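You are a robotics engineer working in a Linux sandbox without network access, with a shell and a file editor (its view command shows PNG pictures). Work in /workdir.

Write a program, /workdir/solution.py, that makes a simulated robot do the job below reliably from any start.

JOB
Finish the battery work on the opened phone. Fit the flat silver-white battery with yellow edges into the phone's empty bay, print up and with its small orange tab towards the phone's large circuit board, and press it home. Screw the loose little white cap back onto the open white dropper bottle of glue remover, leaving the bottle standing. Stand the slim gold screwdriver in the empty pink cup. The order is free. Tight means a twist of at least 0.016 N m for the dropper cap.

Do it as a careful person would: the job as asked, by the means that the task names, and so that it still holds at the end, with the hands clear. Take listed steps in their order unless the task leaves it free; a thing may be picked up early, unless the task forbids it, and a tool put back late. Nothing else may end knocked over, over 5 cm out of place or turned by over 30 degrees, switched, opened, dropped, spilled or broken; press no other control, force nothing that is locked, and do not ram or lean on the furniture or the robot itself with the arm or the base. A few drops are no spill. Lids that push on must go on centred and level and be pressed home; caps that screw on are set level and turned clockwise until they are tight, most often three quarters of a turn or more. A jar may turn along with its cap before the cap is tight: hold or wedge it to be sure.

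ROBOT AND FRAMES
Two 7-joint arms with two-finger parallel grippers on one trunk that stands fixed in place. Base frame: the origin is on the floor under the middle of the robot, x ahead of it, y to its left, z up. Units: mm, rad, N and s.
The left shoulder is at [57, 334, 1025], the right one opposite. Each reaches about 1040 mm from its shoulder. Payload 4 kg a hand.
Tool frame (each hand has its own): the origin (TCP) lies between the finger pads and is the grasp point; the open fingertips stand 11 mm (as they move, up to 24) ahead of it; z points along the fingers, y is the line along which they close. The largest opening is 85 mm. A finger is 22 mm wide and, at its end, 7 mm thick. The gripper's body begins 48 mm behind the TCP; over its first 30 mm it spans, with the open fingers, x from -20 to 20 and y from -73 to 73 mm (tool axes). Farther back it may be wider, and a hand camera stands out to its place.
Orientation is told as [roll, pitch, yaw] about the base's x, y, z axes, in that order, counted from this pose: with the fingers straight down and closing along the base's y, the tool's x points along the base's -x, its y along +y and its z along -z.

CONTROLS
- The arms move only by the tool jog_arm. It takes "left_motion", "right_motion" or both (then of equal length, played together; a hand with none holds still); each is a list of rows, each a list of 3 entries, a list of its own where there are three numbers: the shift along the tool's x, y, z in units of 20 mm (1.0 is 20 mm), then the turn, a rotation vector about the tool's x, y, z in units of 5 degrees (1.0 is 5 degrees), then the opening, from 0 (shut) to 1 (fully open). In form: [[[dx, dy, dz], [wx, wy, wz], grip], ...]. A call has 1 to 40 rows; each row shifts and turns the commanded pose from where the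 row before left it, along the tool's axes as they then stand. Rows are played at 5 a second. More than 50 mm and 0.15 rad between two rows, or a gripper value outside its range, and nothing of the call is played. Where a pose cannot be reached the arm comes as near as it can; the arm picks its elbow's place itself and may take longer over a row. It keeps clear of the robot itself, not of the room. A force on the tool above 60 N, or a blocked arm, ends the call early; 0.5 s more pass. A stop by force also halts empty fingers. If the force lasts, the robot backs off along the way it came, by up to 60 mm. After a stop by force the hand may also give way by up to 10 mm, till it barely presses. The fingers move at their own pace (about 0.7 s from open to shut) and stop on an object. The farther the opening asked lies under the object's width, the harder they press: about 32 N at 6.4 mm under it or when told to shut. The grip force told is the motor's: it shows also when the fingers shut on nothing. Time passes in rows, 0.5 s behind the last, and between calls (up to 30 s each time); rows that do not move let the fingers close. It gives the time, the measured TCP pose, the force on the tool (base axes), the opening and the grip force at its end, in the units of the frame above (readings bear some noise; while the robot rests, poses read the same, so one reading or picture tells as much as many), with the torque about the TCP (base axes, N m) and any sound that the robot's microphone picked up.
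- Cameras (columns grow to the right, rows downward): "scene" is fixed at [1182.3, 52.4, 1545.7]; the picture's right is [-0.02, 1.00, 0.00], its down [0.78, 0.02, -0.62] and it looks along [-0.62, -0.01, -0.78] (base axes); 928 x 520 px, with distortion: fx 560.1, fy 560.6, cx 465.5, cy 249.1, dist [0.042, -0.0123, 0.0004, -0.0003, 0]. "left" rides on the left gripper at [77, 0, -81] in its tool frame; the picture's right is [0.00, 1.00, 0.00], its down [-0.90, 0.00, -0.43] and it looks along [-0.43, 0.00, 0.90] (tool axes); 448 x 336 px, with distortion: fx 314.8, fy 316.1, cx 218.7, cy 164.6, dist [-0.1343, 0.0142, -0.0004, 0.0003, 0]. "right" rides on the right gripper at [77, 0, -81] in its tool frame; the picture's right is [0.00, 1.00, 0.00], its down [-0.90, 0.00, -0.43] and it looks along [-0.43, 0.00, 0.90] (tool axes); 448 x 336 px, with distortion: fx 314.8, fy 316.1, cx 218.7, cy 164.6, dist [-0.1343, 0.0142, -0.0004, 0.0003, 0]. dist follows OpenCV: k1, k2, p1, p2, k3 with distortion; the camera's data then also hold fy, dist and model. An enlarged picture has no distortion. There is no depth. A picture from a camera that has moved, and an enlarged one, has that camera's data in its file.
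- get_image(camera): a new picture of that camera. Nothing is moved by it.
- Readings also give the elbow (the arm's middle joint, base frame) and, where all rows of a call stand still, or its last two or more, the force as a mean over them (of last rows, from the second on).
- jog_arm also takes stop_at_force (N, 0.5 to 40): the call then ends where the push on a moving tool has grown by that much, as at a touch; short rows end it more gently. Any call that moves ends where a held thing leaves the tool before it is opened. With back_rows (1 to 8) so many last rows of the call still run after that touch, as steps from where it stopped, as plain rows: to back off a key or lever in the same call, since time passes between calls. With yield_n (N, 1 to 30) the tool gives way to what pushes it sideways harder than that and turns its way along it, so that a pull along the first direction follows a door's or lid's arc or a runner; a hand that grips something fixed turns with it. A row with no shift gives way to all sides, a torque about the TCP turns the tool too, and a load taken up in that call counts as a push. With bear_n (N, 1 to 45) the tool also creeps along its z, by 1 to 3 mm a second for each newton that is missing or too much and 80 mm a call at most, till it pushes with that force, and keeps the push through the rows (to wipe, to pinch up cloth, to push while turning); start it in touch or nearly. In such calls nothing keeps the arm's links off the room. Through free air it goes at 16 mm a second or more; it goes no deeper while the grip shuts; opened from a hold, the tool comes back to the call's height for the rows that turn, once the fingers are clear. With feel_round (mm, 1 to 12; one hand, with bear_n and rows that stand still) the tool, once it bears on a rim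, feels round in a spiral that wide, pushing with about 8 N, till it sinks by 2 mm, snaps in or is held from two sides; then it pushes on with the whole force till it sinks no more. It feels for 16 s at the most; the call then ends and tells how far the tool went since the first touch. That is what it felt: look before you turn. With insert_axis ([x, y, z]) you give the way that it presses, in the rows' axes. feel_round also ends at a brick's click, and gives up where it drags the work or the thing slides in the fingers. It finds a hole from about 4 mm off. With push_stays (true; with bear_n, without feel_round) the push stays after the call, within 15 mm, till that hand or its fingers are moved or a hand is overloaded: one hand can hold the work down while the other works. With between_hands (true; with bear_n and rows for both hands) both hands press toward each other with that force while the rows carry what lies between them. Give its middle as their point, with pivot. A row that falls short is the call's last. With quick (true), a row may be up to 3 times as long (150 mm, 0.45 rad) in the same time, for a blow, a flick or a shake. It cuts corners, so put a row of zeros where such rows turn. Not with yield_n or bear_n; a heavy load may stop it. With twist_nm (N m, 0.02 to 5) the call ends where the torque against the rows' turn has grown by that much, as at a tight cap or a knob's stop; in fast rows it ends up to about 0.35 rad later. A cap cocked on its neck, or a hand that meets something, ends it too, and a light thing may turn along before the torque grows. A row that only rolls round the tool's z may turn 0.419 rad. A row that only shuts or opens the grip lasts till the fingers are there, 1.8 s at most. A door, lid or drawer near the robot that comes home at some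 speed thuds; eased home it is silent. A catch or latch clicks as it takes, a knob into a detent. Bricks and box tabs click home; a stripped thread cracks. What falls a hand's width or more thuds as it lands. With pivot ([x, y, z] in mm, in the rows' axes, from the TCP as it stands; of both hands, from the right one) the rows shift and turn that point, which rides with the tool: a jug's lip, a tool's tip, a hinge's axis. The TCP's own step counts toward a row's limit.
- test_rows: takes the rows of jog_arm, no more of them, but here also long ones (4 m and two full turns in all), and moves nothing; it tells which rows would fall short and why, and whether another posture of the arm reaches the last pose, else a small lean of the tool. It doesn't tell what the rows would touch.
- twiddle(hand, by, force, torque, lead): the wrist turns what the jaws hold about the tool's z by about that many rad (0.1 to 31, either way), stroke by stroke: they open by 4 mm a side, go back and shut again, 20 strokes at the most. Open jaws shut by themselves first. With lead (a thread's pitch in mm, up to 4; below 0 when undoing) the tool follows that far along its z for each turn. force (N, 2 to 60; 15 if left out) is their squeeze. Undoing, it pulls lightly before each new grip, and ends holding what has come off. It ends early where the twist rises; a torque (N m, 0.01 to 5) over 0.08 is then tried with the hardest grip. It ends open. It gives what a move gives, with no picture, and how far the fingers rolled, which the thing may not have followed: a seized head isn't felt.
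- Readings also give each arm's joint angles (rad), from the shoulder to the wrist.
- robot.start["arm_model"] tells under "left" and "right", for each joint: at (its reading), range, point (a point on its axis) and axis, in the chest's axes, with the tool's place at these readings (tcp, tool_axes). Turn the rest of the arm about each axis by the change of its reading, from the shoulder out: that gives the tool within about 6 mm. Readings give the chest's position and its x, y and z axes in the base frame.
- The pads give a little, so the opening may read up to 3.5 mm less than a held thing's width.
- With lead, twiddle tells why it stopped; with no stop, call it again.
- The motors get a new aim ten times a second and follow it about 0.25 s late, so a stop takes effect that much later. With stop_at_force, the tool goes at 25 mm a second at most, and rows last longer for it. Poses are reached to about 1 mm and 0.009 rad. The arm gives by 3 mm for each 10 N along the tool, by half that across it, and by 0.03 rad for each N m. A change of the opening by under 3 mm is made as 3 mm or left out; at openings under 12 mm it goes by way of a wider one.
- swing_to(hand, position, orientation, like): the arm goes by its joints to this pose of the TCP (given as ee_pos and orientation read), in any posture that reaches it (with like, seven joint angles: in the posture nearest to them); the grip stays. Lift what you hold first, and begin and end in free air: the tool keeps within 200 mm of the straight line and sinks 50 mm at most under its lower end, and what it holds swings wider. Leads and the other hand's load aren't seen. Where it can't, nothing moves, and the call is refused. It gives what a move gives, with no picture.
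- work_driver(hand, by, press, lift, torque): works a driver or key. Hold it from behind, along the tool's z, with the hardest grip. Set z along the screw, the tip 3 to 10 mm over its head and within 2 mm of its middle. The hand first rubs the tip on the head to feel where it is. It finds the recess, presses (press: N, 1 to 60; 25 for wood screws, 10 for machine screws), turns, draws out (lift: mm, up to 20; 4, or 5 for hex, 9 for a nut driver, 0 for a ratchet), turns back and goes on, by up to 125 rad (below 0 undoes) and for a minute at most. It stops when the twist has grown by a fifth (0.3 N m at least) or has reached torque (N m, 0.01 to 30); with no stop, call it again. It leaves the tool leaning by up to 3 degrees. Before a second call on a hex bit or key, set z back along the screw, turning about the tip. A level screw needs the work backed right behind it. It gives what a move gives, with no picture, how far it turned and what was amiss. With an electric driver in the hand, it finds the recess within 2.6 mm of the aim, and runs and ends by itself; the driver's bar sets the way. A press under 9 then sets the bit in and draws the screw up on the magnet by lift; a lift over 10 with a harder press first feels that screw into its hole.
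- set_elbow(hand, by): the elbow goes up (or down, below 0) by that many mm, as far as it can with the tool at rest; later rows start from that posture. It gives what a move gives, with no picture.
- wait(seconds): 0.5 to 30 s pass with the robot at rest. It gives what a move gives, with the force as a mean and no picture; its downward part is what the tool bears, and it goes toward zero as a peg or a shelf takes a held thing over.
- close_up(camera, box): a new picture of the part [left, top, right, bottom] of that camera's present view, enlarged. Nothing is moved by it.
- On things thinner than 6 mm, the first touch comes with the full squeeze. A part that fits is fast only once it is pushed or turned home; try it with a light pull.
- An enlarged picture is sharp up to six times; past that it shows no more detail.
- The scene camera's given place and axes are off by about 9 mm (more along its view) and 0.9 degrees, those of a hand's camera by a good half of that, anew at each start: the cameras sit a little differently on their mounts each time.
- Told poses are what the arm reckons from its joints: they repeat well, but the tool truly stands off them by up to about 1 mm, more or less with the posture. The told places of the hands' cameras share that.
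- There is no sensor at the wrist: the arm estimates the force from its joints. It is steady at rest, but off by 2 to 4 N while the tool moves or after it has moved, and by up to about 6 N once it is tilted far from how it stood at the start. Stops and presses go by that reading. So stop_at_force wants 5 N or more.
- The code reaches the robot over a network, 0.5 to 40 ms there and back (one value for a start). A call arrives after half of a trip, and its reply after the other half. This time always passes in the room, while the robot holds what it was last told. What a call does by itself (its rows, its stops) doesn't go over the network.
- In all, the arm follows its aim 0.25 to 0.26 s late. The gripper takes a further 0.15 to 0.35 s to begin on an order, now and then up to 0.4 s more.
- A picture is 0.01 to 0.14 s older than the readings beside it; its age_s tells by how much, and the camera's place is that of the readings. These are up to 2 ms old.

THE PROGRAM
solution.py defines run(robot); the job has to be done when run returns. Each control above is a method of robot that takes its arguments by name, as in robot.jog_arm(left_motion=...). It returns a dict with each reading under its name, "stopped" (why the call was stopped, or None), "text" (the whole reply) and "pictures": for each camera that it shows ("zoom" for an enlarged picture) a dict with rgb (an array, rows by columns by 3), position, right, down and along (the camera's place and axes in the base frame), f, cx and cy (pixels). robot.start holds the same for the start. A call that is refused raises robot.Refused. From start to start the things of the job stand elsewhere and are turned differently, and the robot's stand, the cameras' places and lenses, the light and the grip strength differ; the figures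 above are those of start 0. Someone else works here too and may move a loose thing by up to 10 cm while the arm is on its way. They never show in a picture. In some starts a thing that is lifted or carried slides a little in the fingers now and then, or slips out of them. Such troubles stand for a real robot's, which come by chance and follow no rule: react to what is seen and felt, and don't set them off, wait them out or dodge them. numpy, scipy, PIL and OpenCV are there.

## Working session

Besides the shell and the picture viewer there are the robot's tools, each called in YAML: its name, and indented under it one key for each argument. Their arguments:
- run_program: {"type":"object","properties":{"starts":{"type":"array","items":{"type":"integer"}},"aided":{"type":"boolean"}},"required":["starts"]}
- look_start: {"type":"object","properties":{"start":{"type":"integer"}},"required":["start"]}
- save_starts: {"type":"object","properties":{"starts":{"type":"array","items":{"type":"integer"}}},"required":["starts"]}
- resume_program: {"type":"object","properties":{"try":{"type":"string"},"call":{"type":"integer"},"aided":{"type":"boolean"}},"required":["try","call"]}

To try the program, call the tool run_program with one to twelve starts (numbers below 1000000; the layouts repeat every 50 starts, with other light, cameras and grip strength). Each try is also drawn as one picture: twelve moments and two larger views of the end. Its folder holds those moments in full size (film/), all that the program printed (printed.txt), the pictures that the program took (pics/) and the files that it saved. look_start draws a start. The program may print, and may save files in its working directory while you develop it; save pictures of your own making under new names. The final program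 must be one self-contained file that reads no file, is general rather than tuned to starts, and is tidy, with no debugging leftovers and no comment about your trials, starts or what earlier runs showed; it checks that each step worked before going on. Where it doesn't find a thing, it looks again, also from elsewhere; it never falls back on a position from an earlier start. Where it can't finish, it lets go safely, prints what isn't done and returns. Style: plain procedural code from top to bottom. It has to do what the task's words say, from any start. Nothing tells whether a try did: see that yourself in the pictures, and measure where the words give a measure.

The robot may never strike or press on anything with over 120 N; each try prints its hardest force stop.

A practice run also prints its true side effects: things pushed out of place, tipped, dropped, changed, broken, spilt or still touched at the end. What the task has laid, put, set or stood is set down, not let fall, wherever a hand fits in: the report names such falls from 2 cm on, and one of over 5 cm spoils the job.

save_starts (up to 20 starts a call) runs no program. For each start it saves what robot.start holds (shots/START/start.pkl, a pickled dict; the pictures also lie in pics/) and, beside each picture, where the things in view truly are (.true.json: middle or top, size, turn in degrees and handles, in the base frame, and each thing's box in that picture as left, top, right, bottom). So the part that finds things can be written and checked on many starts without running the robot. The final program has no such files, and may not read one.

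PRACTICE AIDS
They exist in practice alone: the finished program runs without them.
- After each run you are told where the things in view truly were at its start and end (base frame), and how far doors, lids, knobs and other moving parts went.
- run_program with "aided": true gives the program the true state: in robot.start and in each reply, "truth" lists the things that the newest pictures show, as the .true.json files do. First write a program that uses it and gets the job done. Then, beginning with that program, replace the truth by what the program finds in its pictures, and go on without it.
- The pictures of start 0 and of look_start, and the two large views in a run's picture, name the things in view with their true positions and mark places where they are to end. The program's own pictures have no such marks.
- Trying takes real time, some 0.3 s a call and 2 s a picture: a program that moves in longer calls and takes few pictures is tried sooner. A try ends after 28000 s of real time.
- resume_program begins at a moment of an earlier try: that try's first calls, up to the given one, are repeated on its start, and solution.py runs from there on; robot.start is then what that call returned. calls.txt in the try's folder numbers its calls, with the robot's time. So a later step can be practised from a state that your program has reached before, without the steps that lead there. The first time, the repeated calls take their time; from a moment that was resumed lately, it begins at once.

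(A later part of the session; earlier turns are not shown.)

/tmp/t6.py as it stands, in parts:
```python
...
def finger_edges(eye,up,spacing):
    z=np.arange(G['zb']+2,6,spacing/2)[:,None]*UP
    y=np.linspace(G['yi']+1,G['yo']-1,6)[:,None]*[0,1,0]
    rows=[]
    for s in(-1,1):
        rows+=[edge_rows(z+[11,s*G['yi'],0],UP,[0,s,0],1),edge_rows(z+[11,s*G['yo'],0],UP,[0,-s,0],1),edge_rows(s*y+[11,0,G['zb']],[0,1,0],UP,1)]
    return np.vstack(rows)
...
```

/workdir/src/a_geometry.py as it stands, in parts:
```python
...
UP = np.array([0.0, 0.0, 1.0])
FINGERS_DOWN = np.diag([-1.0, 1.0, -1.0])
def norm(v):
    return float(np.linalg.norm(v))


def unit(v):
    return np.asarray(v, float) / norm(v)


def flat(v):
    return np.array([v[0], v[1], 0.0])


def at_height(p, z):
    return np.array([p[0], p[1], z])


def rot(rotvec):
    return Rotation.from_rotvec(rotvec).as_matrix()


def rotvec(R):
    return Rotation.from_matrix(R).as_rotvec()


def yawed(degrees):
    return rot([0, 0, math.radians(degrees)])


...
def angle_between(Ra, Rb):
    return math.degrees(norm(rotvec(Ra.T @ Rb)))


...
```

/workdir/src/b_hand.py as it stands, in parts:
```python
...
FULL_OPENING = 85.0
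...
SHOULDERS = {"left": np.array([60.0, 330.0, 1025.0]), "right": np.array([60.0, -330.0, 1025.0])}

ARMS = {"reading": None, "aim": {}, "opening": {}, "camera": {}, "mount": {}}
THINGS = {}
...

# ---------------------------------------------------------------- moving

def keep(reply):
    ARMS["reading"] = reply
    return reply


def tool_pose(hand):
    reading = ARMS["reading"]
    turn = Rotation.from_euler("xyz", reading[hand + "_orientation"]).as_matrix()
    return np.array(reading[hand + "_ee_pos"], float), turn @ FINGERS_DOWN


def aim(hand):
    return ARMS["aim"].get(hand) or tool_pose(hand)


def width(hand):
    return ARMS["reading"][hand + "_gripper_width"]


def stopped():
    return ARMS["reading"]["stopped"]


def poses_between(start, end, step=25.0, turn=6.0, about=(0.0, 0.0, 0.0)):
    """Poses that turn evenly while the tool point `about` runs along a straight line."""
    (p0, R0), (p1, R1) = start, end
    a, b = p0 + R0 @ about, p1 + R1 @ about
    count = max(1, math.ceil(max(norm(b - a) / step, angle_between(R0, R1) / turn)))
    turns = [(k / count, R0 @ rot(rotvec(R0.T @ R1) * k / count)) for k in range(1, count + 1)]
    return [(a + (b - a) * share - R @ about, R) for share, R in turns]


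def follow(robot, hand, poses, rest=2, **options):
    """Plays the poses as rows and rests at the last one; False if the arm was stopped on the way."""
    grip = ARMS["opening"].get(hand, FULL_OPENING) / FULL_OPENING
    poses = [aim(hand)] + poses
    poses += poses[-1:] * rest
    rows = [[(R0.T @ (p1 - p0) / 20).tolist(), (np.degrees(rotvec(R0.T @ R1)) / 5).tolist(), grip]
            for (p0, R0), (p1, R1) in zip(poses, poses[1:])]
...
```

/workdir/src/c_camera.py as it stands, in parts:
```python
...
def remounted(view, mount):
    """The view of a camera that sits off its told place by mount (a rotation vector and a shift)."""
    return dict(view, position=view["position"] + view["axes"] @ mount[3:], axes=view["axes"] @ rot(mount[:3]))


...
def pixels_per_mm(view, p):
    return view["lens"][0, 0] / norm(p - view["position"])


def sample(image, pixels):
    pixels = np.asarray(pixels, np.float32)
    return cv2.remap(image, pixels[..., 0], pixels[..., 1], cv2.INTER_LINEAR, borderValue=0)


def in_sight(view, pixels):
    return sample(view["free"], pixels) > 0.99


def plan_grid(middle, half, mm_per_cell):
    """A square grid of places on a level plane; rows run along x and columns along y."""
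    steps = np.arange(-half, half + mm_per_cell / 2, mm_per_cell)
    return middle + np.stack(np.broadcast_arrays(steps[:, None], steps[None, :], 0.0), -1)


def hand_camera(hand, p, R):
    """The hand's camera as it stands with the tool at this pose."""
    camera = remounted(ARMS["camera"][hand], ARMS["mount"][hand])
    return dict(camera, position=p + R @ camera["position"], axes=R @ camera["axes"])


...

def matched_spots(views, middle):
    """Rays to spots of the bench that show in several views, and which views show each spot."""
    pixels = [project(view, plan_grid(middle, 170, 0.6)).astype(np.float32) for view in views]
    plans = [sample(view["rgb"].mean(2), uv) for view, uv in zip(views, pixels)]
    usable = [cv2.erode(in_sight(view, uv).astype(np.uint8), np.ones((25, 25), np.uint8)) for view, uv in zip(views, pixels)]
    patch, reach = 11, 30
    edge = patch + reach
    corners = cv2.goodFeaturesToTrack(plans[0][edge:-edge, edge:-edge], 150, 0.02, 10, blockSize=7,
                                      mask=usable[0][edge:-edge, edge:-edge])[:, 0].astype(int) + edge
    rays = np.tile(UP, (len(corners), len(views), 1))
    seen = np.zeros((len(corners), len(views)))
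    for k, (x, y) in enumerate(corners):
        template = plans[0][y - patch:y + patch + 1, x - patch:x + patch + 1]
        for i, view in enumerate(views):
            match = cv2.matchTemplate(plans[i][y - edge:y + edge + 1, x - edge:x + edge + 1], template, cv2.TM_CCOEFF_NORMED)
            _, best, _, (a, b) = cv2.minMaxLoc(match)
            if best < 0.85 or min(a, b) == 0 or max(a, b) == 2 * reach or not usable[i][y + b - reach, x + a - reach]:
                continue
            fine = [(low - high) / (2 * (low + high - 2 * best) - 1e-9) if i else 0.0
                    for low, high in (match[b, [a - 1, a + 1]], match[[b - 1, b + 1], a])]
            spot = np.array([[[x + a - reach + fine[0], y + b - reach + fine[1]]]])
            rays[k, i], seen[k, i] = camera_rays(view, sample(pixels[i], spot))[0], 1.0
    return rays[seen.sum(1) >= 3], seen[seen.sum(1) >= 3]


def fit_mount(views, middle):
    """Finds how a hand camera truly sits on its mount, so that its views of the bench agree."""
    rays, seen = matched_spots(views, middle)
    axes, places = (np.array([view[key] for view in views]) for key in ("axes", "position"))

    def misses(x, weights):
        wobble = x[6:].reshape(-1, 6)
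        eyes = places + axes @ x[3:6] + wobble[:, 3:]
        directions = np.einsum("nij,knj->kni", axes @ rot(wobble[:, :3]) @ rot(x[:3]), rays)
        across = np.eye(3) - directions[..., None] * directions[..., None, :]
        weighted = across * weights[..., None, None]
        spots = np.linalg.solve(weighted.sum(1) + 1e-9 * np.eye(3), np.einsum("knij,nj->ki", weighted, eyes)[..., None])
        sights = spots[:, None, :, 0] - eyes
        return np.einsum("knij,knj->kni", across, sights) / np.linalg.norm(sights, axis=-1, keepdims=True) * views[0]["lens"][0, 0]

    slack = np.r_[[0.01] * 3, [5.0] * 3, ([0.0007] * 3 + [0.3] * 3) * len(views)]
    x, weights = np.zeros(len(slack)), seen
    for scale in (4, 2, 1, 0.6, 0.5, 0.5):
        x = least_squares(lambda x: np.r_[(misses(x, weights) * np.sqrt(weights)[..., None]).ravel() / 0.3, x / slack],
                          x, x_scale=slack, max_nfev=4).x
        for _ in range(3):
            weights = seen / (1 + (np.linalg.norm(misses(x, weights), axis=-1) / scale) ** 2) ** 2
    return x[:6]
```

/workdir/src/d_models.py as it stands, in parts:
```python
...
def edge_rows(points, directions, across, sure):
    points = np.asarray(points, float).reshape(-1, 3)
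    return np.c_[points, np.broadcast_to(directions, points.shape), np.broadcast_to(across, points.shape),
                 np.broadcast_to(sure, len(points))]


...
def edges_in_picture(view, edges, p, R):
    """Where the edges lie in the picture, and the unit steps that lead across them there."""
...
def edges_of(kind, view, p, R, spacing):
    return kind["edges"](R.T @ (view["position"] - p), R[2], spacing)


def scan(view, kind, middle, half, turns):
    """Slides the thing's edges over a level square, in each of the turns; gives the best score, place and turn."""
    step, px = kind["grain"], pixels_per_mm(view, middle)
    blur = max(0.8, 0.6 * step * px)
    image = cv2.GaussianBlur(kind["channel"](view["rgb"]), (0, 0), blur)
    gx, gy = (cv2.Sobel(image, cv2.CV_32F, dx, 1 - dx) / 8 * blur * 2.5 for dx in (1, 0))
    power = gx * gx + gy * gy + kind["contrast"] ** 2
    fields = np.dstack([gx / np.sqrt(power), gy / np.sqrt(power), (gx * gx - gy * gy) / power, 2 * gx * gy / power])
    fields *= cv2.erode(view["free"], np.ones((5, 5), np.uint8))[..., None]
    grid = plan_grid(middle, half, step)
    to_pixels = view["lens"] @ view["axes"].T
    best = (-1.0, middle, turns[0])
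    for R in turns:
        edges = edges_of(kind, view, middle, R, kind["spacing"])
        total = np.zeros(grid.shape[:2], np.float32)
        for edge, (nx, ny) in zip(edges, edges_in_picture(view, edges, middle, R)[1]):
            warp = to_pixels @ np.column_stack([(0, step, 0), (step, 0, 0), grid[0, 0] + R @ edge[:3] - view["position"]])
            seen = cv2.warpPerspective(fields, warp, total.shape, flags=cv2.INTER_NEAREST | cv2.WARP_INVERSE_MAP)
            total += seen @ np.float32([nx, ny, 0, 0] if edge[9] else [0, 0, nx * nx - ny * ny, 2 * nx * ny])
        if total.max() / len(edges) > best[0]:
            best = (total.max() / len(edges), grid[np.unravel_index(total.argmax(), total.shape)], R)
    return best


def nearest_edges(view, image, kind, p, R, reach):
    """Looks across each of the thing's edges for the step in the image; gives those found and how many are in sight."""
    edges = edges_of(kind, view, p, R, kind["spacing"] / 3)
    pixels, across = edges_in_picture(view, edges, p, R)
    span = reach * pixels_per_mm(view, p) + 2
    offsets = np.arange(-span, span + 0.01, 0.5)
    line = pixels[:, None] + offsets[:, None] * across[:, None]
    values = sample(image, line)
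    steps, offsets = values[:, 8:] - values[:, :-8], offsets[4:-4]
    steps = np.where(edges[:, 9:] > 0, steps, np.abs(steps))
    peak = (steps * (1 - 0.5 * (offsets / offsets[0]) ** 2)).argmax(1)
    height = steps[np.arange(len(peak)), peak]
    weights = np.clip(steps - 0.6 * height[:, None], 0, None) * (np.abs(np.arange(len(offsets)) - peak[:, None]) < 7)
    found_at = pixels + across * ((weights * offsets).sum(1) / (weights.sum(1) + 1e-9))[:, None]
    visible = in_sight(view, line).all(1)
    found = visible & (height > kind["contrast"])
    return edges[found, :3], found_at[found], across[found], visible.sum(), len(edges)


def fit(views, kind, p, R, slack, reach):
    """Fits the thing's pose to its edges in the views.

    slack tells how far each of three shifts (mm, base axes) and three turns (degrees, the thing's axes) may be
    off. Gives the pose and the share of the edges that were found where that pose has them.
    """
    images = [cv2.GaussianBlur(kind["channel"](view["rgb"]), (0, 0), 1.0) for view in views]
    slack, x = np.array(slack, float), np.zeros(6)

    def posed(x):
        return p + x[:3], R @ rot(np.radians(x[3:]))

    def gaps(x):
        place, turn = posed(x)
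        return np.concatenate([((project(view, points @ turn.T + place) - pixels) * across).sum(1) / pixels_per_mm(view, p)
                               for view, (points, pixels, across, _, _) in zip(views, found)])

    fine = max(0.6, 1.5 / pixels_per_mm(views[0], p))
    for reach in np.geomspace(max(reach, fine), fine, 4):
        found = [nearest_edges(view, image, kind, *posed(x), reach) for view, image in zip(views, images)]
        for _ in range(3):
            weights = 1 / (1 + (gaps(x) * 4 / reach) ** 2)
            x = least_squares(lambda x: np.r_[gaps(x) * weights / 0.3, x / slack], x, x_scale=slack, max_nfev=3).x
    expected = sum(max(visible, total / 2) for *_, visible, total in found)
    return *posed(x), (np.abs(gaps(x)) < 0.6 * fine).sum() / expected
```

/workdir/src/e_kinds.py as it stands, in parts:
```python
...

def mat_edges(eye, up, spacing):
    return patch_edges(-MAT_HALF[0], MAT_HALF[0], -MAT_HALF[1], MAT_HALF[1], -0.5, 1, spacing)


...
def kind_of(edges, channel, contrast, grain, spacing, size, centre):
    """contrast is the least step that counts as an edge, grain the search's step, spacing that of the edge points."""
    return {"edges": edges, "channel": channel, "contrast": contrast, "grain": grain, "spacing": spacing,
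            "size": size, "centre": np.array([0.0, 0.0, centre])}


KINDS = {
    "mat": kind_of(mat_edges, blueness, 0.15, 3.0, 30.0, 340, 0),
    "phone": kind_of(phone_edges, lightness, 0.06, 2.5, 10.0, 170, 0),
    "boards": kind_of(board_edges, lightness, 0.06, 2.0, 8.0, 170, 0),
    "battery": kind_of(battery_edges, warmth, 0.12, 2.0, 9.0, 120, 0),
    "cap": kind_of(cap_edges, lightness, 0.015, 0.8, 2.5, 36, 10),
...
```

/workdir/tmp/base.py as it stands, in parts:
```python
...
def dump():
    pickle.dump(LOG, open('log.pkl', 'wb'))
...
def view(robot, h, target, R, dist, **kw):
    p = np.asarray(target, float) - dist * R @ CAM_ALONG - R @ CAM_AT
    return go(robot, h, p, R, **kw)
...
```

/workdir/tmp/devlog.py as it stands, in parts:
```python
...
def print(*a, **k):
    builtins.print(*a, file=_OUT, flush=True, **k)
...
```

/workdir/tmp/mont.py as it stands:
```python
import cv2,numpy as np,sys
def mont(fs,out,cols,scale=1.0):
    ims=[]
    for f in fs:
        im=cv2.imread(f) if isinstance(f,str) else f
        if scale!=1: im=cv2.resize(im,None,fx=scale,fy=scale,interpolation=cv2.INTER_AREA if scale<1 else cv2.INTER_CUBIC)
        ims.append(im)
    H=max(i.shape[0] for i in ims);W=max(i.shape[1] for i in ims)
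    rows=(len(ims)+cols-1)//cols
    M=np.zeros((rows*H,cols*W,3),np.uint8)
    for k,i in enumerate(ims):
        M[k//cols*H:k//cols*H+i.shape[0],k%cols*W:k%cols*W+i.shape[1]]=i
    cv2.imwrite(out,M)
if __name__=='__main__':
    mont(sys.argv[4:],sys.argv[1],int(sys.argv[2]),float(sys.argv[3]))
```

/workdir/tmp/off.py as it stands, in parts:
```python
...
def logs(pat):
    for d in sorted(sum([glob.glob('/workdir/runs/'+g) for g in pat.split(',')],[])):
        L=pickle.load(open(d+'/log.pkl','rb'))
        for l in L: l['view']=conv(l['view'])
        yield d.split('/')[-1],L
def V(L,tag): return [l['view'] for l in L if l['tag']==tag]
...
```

View /workdir/tmp/m1.png

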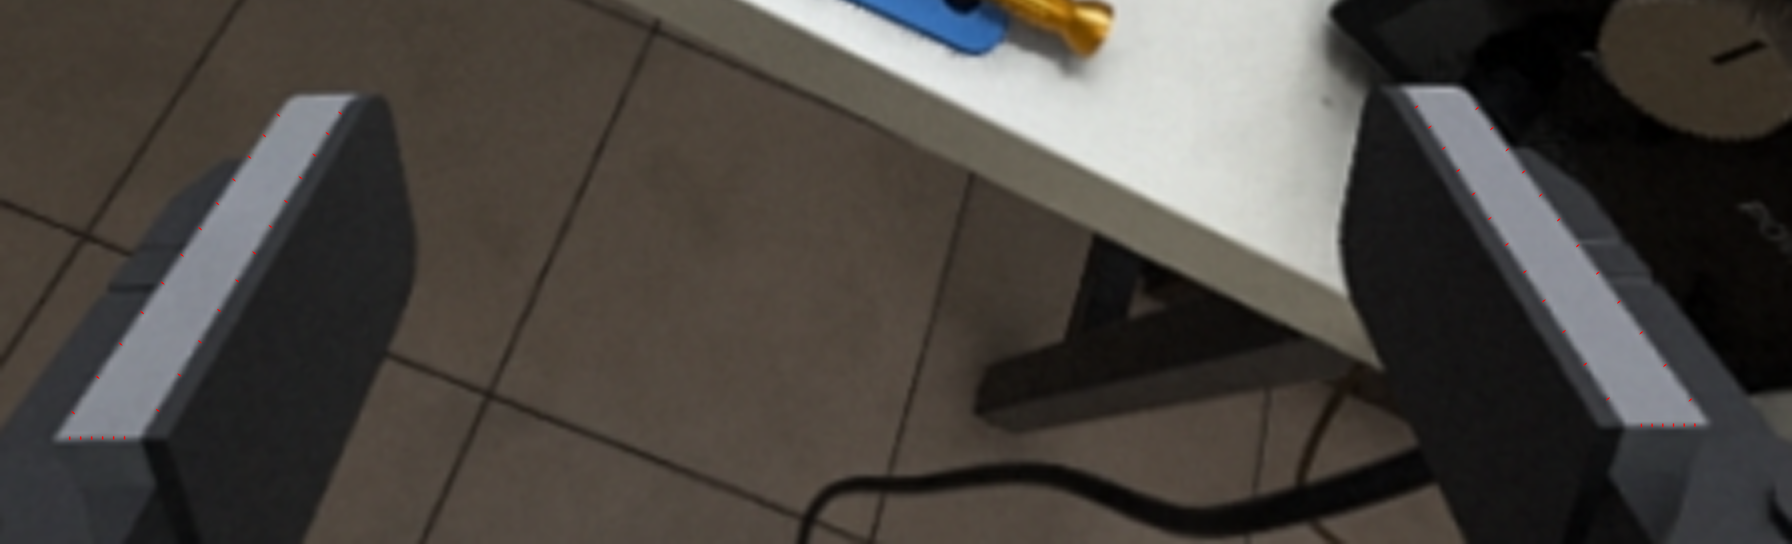

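```bash
cd /workdir; python3 - <<'EOF'
s=open('src/c_camera.py').read()
a=s.index('def matched_spots')
open('src/c_camera.py','w').write(s[:a].rstrip()+'\n\n')
t=s[a:]
t=t.replace('''def fit_mount(views, middle):
    """Finds how a hand camera truly sits on its mount, so that its views of the bench agree."""
    rays, seen = matched_spots(views, middle)
''','''def fingers_as_seen(hand, views):
    """Where the open fingers' TCP shows in the camera's axes, or None if they can't be made out."""
    camera = ARMS["camera"][hand]
    views = [dict(camera, rgb=view["rgb"]) for view in views]
    _, p, R = max((scan(views[0], KINDS["fingers"], np.array([0.0, 0.0, z]), 10, [np.eye(3)]) for z in (-6, -3, 0, 3, 6)),
                  key=lambda found: found[0])
    p, _, share = fit(views, KINDS["fingers"], p, R, [5, 5, 5, 1, 1, 1], 2.5)
    return (p - camera["position"]) @ camera["axes"] if share > 0.5 else None


def fit_mount(hand, views, middle):
    """Finds how a hand camera truly sits on its mount, so that its views of the bench and of the fingers agree."""
    rays, seen = matched_spots(views, middle)
    fingers = fingers_as_seen(hand, views)
''')
t=t.replace('''    slack = np.r_[[0.01]''','''    def errors(x):
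        camera = remounted(ARMS["camera"][hand], x[:6])
        off_fingers = np.zeros(3) if fingers is None else camera["position"] + camera["axes"] @ fingers
        return np.r_[(misses(x, weights) * np.sqrt(weights)[..., None]).ravel() / 0.3, off_fingers / 0.15, x / slack]

    slack = np.r_[[0.01]''')
t=t.replace('''least_squares(lambda x: np.r_[(misses(x, weights) * np.sqrt(weights)[..., None]).ravel() / 0.3, x / slack],
                          x, x_scale=slack, max_nfev=4).x''','least_squares(errors, x, x_scale=slack, max_nfev=4).x')
open('src/f_mount.py','w').write('\n# ---------------------------------------------------------------- the hand cameras\' true places\n\n'+t)
s=open('src/e_kinds.py').read()
s=s.replace('''def mat_edges''','''def finger_edges(eye, up, spacing):
    """The pale strips on the camera's side of the fully open fingers, in the tool frame."""
    along = np.outer(np.arange(-24.5, 6, spacing / 2), UP)
    across = np.outer(np.linspace(45.3, 48.6, 6), [0, 1, 0])
    return np.vstack([rows for side in (-1, 1) for rows in (
        edge_rows(along + [11, side * 44.3, 0], UP, [0, side, 0], 1), edge_rows(along + [11, side * 49.6, 0], UP, [0, -side, 0], 1),
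        edge_rows(side * across + [11, 0, -26.2], [0, 1, 0], UP, 1), edge_rows(side * across + [11, 0, FT], [0, 1, 0], UP, 0))])


def mat_edges''').replace('''KINDS = {
''','''KINDS = {
    "fingers": kind_of(finger_edges, lightness, 0.03, 1.0, 8.0, 100, 0),
''').replace('FT]','8.5]')
open('src/e_kinds.py','w').write(s)
EOF
sed -i 's/\[a-e\]_/[a-f]_/' tmp/off.py
cat > /tmp/t7.py <<'EOF'
exec(open('/workdir/tmp/off.py').read())
A=[]
for d,L in logs('01[89]_*'):
  for tags in (('cal',),('calr',)):
    vs=[]
    for l in L:
        if l['tag'] in tags:
            v=l['view']; p,R=l['pose']
            vs.append(dict(v,position=R.T@(v['position']-p),axes=R.T@v['axes'],free=np.ones_like(v['free'])))
    K=KINDS['fingers']
    s,p,R=max((scan(vs[0],K,np.array([0,0,z*1.]),10,[np.eye(3)]) for z in(-6,-3,0,3,6)),key=lambda f:f[0])
    K1=dict(K,edges=lambda *a:(lambda e:e[e[:,9]>0])(finger_edges(*a)))
    K2=dict(K,edges=lambda *a:(lambda e:e[e[:,2]>-26])(finger_edges(*a)))
    p1,R1,q=fit(vs,K1,p,R,[5,5,5,1,1,1],2.5)
    p2,R2,q2=fit(vs,K2,p,R,[5,5,5,1,1,1],2.5)
    print(d,round(s,2),p1,round(q,2),'|',p2-p1,round(q2,2))
    A.append(p2-p1)
print(np.median(A,0))
l=[l for l in L if l['tag']=='cap'][0]; w=[l for l in L if l['tag']=='wide'][0]
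print(l['view']['axes']-w['view']['axes'],l['view']['lens'])
EOF
python3 /tmp/t7.py
```

```text
018_start0 0.83 [-1.92 -0.14 -0.03] 0.81 | [-0.04  0.04  1.41] 0.87
018_start0 0.75 [-2.7  -0.61 -2.41] 0.53 | [ 0.01 -0.08  0.07] 0.54
018_start2 0.71 [-1.88  1.19  5.16] 0.89 | [0.01 0.18 0.07] 0.88
018_start2 0.72 [6.96 2.91 3.41] 0.75 | [-0.03 -0.19  0.46] 0.81
019_start13 0.78 [ 1.74 -5.26 -5.97] 0.78 | [ 0.01 -0.21  0.11] 0.79
019_start13 0.84 [-3.75  4.89  6.01] 0.54 | [-0.08 -0.26 -0.24] 0.55
019_start16 0.83 [ 2.47  0.28 -4.05] 0.72 | [ 0.01 -0.03 -0.57] 0.72
019_start16 0.66 [ 1.01 -1.52 -7.03] 0.65 | [-0.01  0.07 -0.88] 0.7
019_start24 0.48 [ -5.35 -11.31   4.72] 0.35 | [-0.06 -0.16 -0.5 ] 0.39
019_start24 0.7 [-1.81 -2.05  5.67] 0.58 | [-0.02  0.07  0.21] 0.56
019_start3 0.82 [ 3.63  1.45 -7.15] 0.89 | [-0.01 -0.07 -0.15] 0.91
019_start3 0.73 [ 7.27 -1.64 -6.58] 0.6 | [-0.01 -0.19  0.89] 0.59
019_start35 0.86 [1.07 4.37 3.29] 0.86 | [0.01 0.1  0.71] 0.88
019_start35 0.72 [-5.06  1.7   7.48] 0.79 | [ 0.01  0.09 -0.44] 0.81
019_start37 0.83 [-5.85  4.73  2.57] 0.9 | [-0.03 -0.07 -0.47] 0.89
019_start37 0.74 [ 2.67 -1.63  1.29] 0.9 | [-0.02  0.09  0.03] 0.9
019_start5 0.78 [2.83 1.64 2.33] 0.84 | [-0.01 -0.07 -0.05] 0.85
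019_start5 0.82 [-3.18  0.45  0.11] 0.52 | [ 0.01 -0.22 -0.04] 0.55
019_start6 0.67 [-1.57 -5.54 -6.  ] 0.91 | [ 0.01  0.01 -1.58] 0.89
019_start6 0.8 [ 2.84  1.19 -3.22] 0.62 | [ 0.02 -0.25  0.38] 0.7
[-0.01 -0.07 -0.  ]
[[-0. -0. -0.]
 [ 0.  0. -0.]
 [ 0.  0. -0.]] [[1862.3    0.   305.8]
 [   0.  1862.3   -2.3]
 [   0.     0.     1. ]]
```

```bash
cd /workdir; python3 - <<'EOF'
s=open('src/f_mount.py').read()
s=s.replace("np.array([0.0, 0.0, z]), 10, [np.eye(3)]) for z in (-6, -3, 0, 3, 6)),","z * UP, 18, [np.eye(3)]) for z in range(-15, 16, 2)),").replace("share > 0.5","share > 0.35")
open('src/f_mount.py','w').write(s)
EOF
cat > /tmp/t8.py <<'EOF'
exec(open('/workdir/tmp/off.py').read())
LIE=rot([0,math.pi/2,0]); E={}
for d,L in logs('01[89]_*'):
    o=L[0]['o']; S=L[-1]['seen']; m=np.array([851,-24,762.5])+o
    for hand,tag in(('left','cal'),('right','calr')):
        l=[l for l in L if l['tag']==tag][0]; v=l['view']; p,R=l['pose']
        ARMS['camera'][hand]=dict(v,position=R.T@(v['position']-p),axes=R.T@v['axes'],free=np.ones_like(v['free']))
        t0=time.time()
        ARMS['mount'][hand]=fit_mount(hand,V(L,tag),m+[-20,65 if hand=='left' else -15,3])
        print(d,hand,np.degrees(ARMS['mount'][hand][:3]),ARMS['mount'][hand][3:],round(time.time()-t0,1))
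    for l in L:
        c=hand_camera(l['hand'],*l['pose']); l['view']=dict(l['view'],position=c['position'],axes=c['axes'])
    truth={'mat':m,'phone':np.array([838.4,-35.2,769.0])+o,'battery':np.array([810,85,767.])+o,'cap':np.array([790,200,759.5])+o,'cup':at_height(S['pen cup']['centre'],762.5),'driver':np.array([775,-153,767.3])+o}
    for name,zt,R,slack in [('mat','cal',yawed(2),[9,9,5,.01,.01,3]),('mat','calr',yawed(2),[9,9,5,.01,.01,3]),('phone','phone',yawed(-9)@rot([0,-.06,0]),[5,5,5,.01,5,3]),('battery','battery',np.eye(3),[5,5,5,.01,.01,3]),('cap','cap',np.eye(3),[3,3,3,.01,.01,.01]),('cup','cup',np.eye(3),[5,5,5,.01,.01,.01]),('driver','sd',yawed(90)@LIE,[5,5,5,3,1,.01])]:
        k=KINDS[name]; t=truth[name]; vs=V(L,zt)
        p1,R1,q=fit(vs,k,t,R,slack,3); p2,R2,q2=fit(vs[:1],k,t,R,slack,3)
        E.setdefault(name+zt,[]).append(np.r_[p1-t,q,p2-t,q2])
    pickle.dump(L,open('/tmp/%s.pkl'%d,'wb'))
for n,a in E.items(): print(n,'mean',np.mean(a,0),'sd',np.std(a,0),'max',np.abs(a-np.mean(a,0)).max(0)[:3])
EOF
python3 /tmp/t8.py
```

```text
018_start0 left [ 0.62  0.47 -0.25] [-0.85 -0.   -2.53] 0.6
018_start0 right [ 0.49 -0.17  0.16] [ 1.7  -2.78 -0.26] 0.6
018_start2 left [-0.81  0.21  0.5 ] [-1.25 -1.01 -4.79] 0.6
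018_start2 right [-0.53  0.05  0.17] [-2.46  6.59  0.95] 0.6
019_start13 left [0.06 0.83 0.13] [ 3.86 -0.9   5.93] 0.6
019_start13 right [-0.02  0.41 -0.05] [-5.68 -0.93 -7.14] 0.6
019_start16 left [-0.12  0.19  0.42] [-0.46  0.12  5.12] 0.6
019_start16 right [-0.22  0.06 -0.07] [ 1.17 -2.87  7.74] 0.6
019_start24 left [-0.36 -0.1   0.15] [ 0.78  0.43 17.86] 0.6
019_start24 right [-0.06  0.75  0.65] [ 1.61  0.89 -5.61] 0.6
019_start3 left [0.06 0.23 0.11] [-1.64  0.19  8.49] 0.6
019_start3 right [-0.88  0.54  0.5 ] [ 1.4   2.43 10.77] 0.5
019_start35 left [ 0.3  -0.23 -0.3 ] [-4.24  3.25 -2.91] 0.6
019_start35 right [ 0.43  0.58 -0.34] [-2.82 -0.63 -9.54] 0.6
019_start37 left [-0.05 -0.03 -0.29] [-4.95 -4.37 -4.92] 0.7
019_start37 right [-0.67 -0.   -0.26] [1.55 1.71 0.31] 0.6
019_start5 left [ 0.02 -0.27  0.13] [-1.04  3.64 -0.51] 0.7
019_start5 right [-0.09  0.31 -0.18] [-0.41 -3.04 -2.57] 0.7
019_start6 left [-0.16  0.03 -0.19] [ 5.37 -4.74  6.51] 0.6
019_start6 right [0.23 0.59 0.2 ] [-1.94  1.97  3.32] 0.6
matcal mean [ 1.12 -0.02 -0.19  0.74  1.08 -0.11 -0.32  0.73] sd [0.51 0.46 0.75 0.02 0.42 0.58 0.7  0.05] max [1.09 0.96 1.98]
matcalr mean [ 0.81  0.25 -0.52  0.69  0.79  2.62  2.29  0.78] sd [0.41 0.41 0.42 0.04 0.32 1.39 1.   0.04] max [0.66 0.71 0.79]
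phonephone mean [0.56 0.2  1.2  0.92 0.64 0.27 0.15 0.96] sd [0.29 0.41 0.8  0.06 0.23 0.41 0.64 0.01] max [0.45 0.79 2.07]
batterybattery mean [ 0.38 -0.11 -0.24  0.97  0.38 -0.11 -0.24  0.97] sd [0.31 0.51 0.74 0.   0.31 0.51 0.74 0.  ] max [0.56 0.98 1.25]
capcap mean [ 0.05 -0.16  0.14  0.79  0.57 -0.25 -1.19  0.91] sd [0.4  0.79 0.46 0.1  0.57 0.75 0.48 0.02] max [0.91 1.68 1.07]
cupcup mean [ 0.52  0.04 -0.43  0.87  0.69  0.14 -0.61  0.91] sd [0.62 0.44 0.53 0.03 0.43 0.47 0.83 0.01] max [1.22 1.02 1.05]
driversd mean [ 0.29 -0.01 -0.66  0.77  0.2   0.14 -0.54  0.83] sd [0.39 0.53 0.74 0.09 0.52 0.49 0.49 0.07] max [0.67 1.1  1.34]
```

```bash
cd /workdir; python3 - <<'EOF'
s=open('src/b_hand.py').read()
a=s.index('# ---------------------------------------------------------------- moving')
s=s[:a].replace('ARMS = {"reading": None, "aim": {}, "opening": {}, "camera": {}, "mount": {}}','ARMS = {"reading": None, "heard": "", "opening": {}, "camera": {}, "mount": {}, "home": {}}')+'''# ---------------------------------------------------------------- moving

def keep(reply):
    ARMS["reading"] = reply
    ARMS["heard"] += str(reply.get("heard") or "")
    return reply


def tool_pose(hand):
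    reading = ARMS["reading"]
    turn = Rotation.from_euler("xyz", reading[hand + "_orientation"]).as_matrix()
    return np.array(reading[hand + "_ee_pos"], float), turn @ FINGERS_DOWN


def tool_point(hand, point):
    p, R = tool_pose(hand)
    return p + R @ point


def width(hand):
    return ARMS["reading"][hand + "_gripper_width"]


def poses_between(start, end, step=25.0, turn=6.0, about=(0.0, 0.0, 0.0)):
    """Poses that turn evenly while the tool point `about` runs along a straight line."""
    (p0, R0), (p1, R1) = start, end
    a, b = p0 + R0 @ about, p1 + R1 @ about
    count = max(1, math.ceil(max(norm(b - a) / step, angle_between(R0, R1) / turn)))
    turns = [(k / count, R0 @ rot(rotvec(R0.T @ R1) * k / count)) for k in range(1, count + 1)]
    return [(a + (b - a) * share - R @ about, R) for share, R in turns]


def follow(robot, hand, poses, rest=2, **options):
    """Plays the way from the present pose through the poses, then rests; False if the arm was stopped.

    Rows are steps, so a push that the arm keeps up against something stays as it is.
    """
    grip = ARMS["opening"].get(hand, FULL_OPENING) / FULL_OPENING
    poses = [tool_pose(hand)] + poses
    poses += poses[-1:] * rest
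    rows = [[(R0.T @ (p1 - p0) / 20).tolist(), (np.degrees(rotvec(R0.T @ R1)) / 5).tolist(), grip]
            for (p0, R0), (p1, R1) in zip(poses, poses[1:])]
    return not any(keep(robot.jog_arm(**{hand + "_motion": rows[first:first + 40]}, **options))["stopped"]
                   for first in range(0, len(rows), 40))


def move(robot, hand, p, R, step=25.0, about=(0.0, 0.0, 0.0)):
    """Goes straight to a pose; False if the arm was stopped or does not get there."""
    for _ in range(3):
        if not follow(robot, hand, poses_between(tool_pose(hand), (p, R), step, about=about)):
            return False
        if norm(tool_pose(hand)[0] - p) < 2.5 and angle_between(tool_pose(hand)[1], R) < 1.2:
            return True
    return False


def settle(robot, hand, p, R, step=8.0):
    """Goes to a pose and trims until the tool reads as being there."""
    arrived = move(robot, hand, p, R, step)
    for _ in range(6):
        q, Q = tool_pose(hand)
        if not arrived or norm(p - q) < 0.3:
            break
        arrived = follow(robot, hand, [(q + 0.6 * (p - q), Q)], rest=1)
    return arrived


def shift(robot, hand, by, step=8.0, rest=2, **options):
    p, R = tool_pose(hand)
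    return follow(robot, hand, poses_between((p, R), (p + by, R), step), rest, **options)


def feel(robot, hand, by):
    """Creeps by the given shift at the most; True if something was touched."""
    return not shift(robot, hand, by, 0.8, 0, stop_at_force=5.0) and "left the tool" not in ARMS["reading"]["stopped"]


def press_way(hand):
    """The way to aim for a press straight down: the arm stretches outward as it gives."""
    return -UP - 0.3 * unit(flat(tool_pose(hand)[0] - SHOULDERS[hand]))


def set_fingers(robot, hand, opening):
    ARMS["opening"][hand] = opening
    return follow(robot, hand, [], rest=5)


def holding(hand):
    """Whether something keeps the fingers from closing as far as they were told to."""
    return width(hand) > ARMS["opening"][hand] + 3.0

'''
open('src/b_hand.py','w').write(s)

s=open('src/d_models.py').read()
a=s.index('def scan'); b=s.index('def nearest_edges')
s=s[:a]+'''def edge_fields(view, kind, blur):
    """At each pixel the direction in which the image brightens, and that direction's double angle."""
    image = cv2.GaussianBlur(kind["channel"](view["rgb"]), (0, 0), blur)
    gx, gy = (cv2.Sobel(image, cv2.CV_32F, dx, 1 - dx) / 8 * blur * 2.5 for dx in (1, 0))
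    power = gx * gx + gy * gy + kind["contrast"] ** 2
    fields = np.dstack([gx / np.sqrt(power), gy / np.sqrt(power), (gx * gx - gy * gy) / power, 2 * gx * gy / power])
    return fields * cv2.erode(view["free"], np.ones((5, 5), np.uint8))[..., None]


def field_weights(edges, across):
    (nx, ny), sure = across.T, edges[:, 9]
    return np.float32([sure * nx, sure * ny, (1 - sure) * (nx * nx - ny * ny), (1 - sure) * 2 * nx * ny]).T


def agreement(view, kind, p, R):
    """How well the picture shows the thing at this pose: 1 at best, about 0 for anything else."""
    edges = edges_of(kind, view, p, R, kind["spacing"] / 3)
    pixels, across = edges_in_picture(view, edges, p, R)
    fields = edge_fields(view, kind, max(1.2, 0.25 * kind["grain"] * pixels_per_mm(view, p)))
    total = (sample(fields, pixels[None])[0] * field_weights(edges, across)).sum()
    return total / max(in_sight(view, pixels[None]).sum(), 0.4 * len(edges))


def scan(view, kind, middle, half, turns, count=1):
    """Slides the thing's edges over a level square, in each of the turns; gives the best (score, place, turn)s."""
    step = kind["grain"]
    fields = edge_fields(view, kind, max(0.8, 0.6 * step * pixels_per_mm(view, middle)))
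    grid = plan_grid(middle, half, step)
    to_pixels = view["lens"] @ view["axes"].T
    scores = np.zeros((len(turns), *grid.shape[:2]), np.float32)
    for score, R in zip(scores, turns):
        edges = edges_of(kind, view, middle, R, kind["spacing"])
        for point, weights in zip(edges[:, :3], field_weights(edges, edges_in_picture(view, edges, middle, R)[1])):
            warp = to_pixels @ np.column_stack([(0, step, 0), (step, 0, 0), grid[0, 0] + R @ point - view["position"]])
            score += cv2.warpPerspective(fields, warp, score.shape, flags=cv2.INTER_NEAREST | cv2.WARP_INVERSE_MAP) @ weights
        score /= len(edges)
    found = []
    for _ in range(count):
        k, i, j = np.unravel_index(scores.argmax(), scores.shape)
        found.append((scores[k, i, j], grid[i, j], turns[k]))
        alike = [n for n, R in enumerate(turns) if angle_between(R, turns[k]) < 30]
        scores[alike, max(0, i - 5):i + 6, max(0, j - 5):j + 6] = -1
    return found


'''+s[b:]
s=s.replace('''gives those found and how many are in sight."""''','''gives the points, their pixels and ways across."""''')
s=s.replace('''    visible = in_sight(view, line).all(1)
    found = visible & (height > kind["contrast"])
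    return edges[found, :3], found_at[found], across[found], visible.sum(), len(edges)''','''    found = in_sight(view, line).all(1) & (height > kind["contrast"])
    return edges[found, :3], found_at[found], across[found]''')
s=s.replace('(points, pixels, across, _, _)','(points, pixels, across)').replace('''Gives the pose and the share of the edges that were found where that pose has them.''','''Gives the pose and how well the views agree with it.''')
s=s.replace('''    expected = sum(max(visible, total / 2) for *_, visible, total in found)
    return *posed(x), (np.abs(gaps(x)) < 0.6 * fine).sum() / expected''','''    return *posed(x), np.mean([agreement(view, kind, *posed(x)) for view in views])''')
open('src/d_models.py','w').write(s)
s=open('src/f_mount.py').read()
s=s.replace("[np.eye(3)]) for z in","[np.eye(3)])[0] for z in").replace("p, _, share =","p, _, score =").replace("share > 0.35","score > 0.4").replace("[5.0] * 3","[4.0, 4.0, 8.0]")
open('src/f_mount.py','w').write(s)
EOF
cat > /tmp/t9.py <<'EOF'
exec(open('/workdir/tmp/off.py').read())
LIE=rot([0,math.pi/2,0]); E={}
allh=[yawed(a) for a in range(0,360,5)]
for f in sorted(glob.glob('/tmp/01[89]_*.pkl')):
    L=pickle.load(open(f,'rb'))
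    o=L[0]['o']; S=L[-1]['seen']; m=np.array([851,-24,762.5])+o
    truth={'mat':m,'phone':np.array([838.4,-35.2,769.0])+o,'boards':np.array([838.4,-35.2,769.0])+o,'battery':np.array([810,85,767.])+o,'cap':np.array([790,200,759.5])+o,'bottle':at_height(S['glue remover bottle']['centre'],759.5),'cup':at_height(S['pen cup']['centre'],762.5),'driver':np.array([775,-153,767.3])+o}
    for name,zt,ft,turns,slack in [('mat','mat',(),[yawed(2)],[9,9,5,.01,.01,3]),('phone','phone',('battery','cup'),allh,[5,5,5,.01,5,3]),('boards','phone',('battery','cup'),allh,[5,5,5,.01,5,3]),('battery','battery',('phone','sd'),allh,[5,5,5,5,5,3]),('cap','cap',('phone','battery','cup','sd'),[np.eye(3)],[3,3,.5,.01,.01,.01]),('bottle','bottle',('phone','battery','cup','sd','cap'),[np.eye(3)],[3,3,.5,.01,.01,.01]),('cup','cup',('battery','bottle'),[np.eye(3)],[5,5,.5,.01,.01,.01]),('driver','sd',('battery','phone'),[h@LIE for h in allh],[5,5,2,3,1,.01])]:
        k=KINDS[name]; t=truth[name]
        for v in V(L,zt):
            c=scan(v,k,t,12,turns,3); r=sorted([fit([v],k,p,R,slack,2*k['grain'])+(s,) for s,p,R in c],key=lambda r:-r[2])
            E.setdefault(name+' true',[]).append([r[0][2],r[0][3],norm(flat(r[0][0]-t))])
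            if name=='driver': E.setdefault('driver flipped',[]).append([max([q[2] for q in r if q[1][1,2]<0]+[0]),0,0])
        for l in L:
            if l['tag'] in ft and not(name=='driver' and 0):
                v=l['view']; c=scan(v,k,at_height(l['at'],t[2]),60,turns,3)
                r=sorted([fit([v],k,p,R,slack,2*k['grain'])+(s,) for s,p,R in c if norm(flat(p-t))>15],key=lambda r:-r[2])
                if r: E.setdefault(name+' false',[]).append([r[0][2],r[0][3],0])
for n,a in E.items(): a=np.array(a); print('%-15s'%n,'fit',np.percentile(a[:,0],[0,10,50,90,100]),'scan',np.percentile(a[:,1],[0,50,100]),'err',a[:,2].max().round(1))
EOF
time python3 /tmp/t9.py
```

```text
mat true        fit [0.63 0.63 0.67 0.75 0.76] scan [0.7  0.74 0.83] err 5.8
phone true      fit [0.89 0.9  0.92 0.95 0.95] scan [0.82 0.86 0.92] err 1.8
phone false     fit [0.18 0.2  0.23 0.55 0.56] scan [0.27 0.32 0.4 ] err 0.0
boards true     fit [0.73 0.81 0.84 0.89 0.9 ] scan [0.7  0.75 0.86] err 5.9
boards false    fit [0.22 0.23 0.27 0.56 0.7 ] scan [0.28 0.38 0.46] err 0.0
battery true    fit [0.96 0.96 0.97 0.97 0.97] scan [0.86 0.9  0.94] err 1.5
battery false   fit [0.17 0.23 0.31 0.62 0.84] scan [0.27 0.32 0.37] err 0.0
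cap true        fit [0.64 0.68 0.71 0.77 0.79] scan [0.62 0.68 0.73] err 2.5
cap false       fit [0.17 0.23 0.31 0.43 0.5 ] scan [0.22 0.33 0.52] err 0.0
bottle true     fit [0.52 0.55 0.64 0.76 0.82] scan [0.47 0.6  0.81] err 3.2
bottle false    fit [0.08 0.12 0.22 0.42 0.49] scan [0.12 0.26 0.48] err 0.0
cup true        fit [0.87 0.88 0.89 0.9  0.91] scan [0.72 0.9  0.95] err 1.4
cup false       fit [0.02 0.03 0.09 0.16 0.23] scan [0.03 0.09 0.34] err 0.0
driver true     fit [0.88 0.89 0.91 0.92 0.93] scan [0.94 0.96 0.98] err 1.6
driver flipped  fit [0.61 0.62 0.67 0.71 0.74] scan [0. 0. 0.] err 0.0
driver false    fit [0.33 0.38 0.43 0.45 0.46] scan [0.42 0.48 0.52] err 0.0
real	1m28.861s
user	1m26.847s
sys	0m2.007s
```

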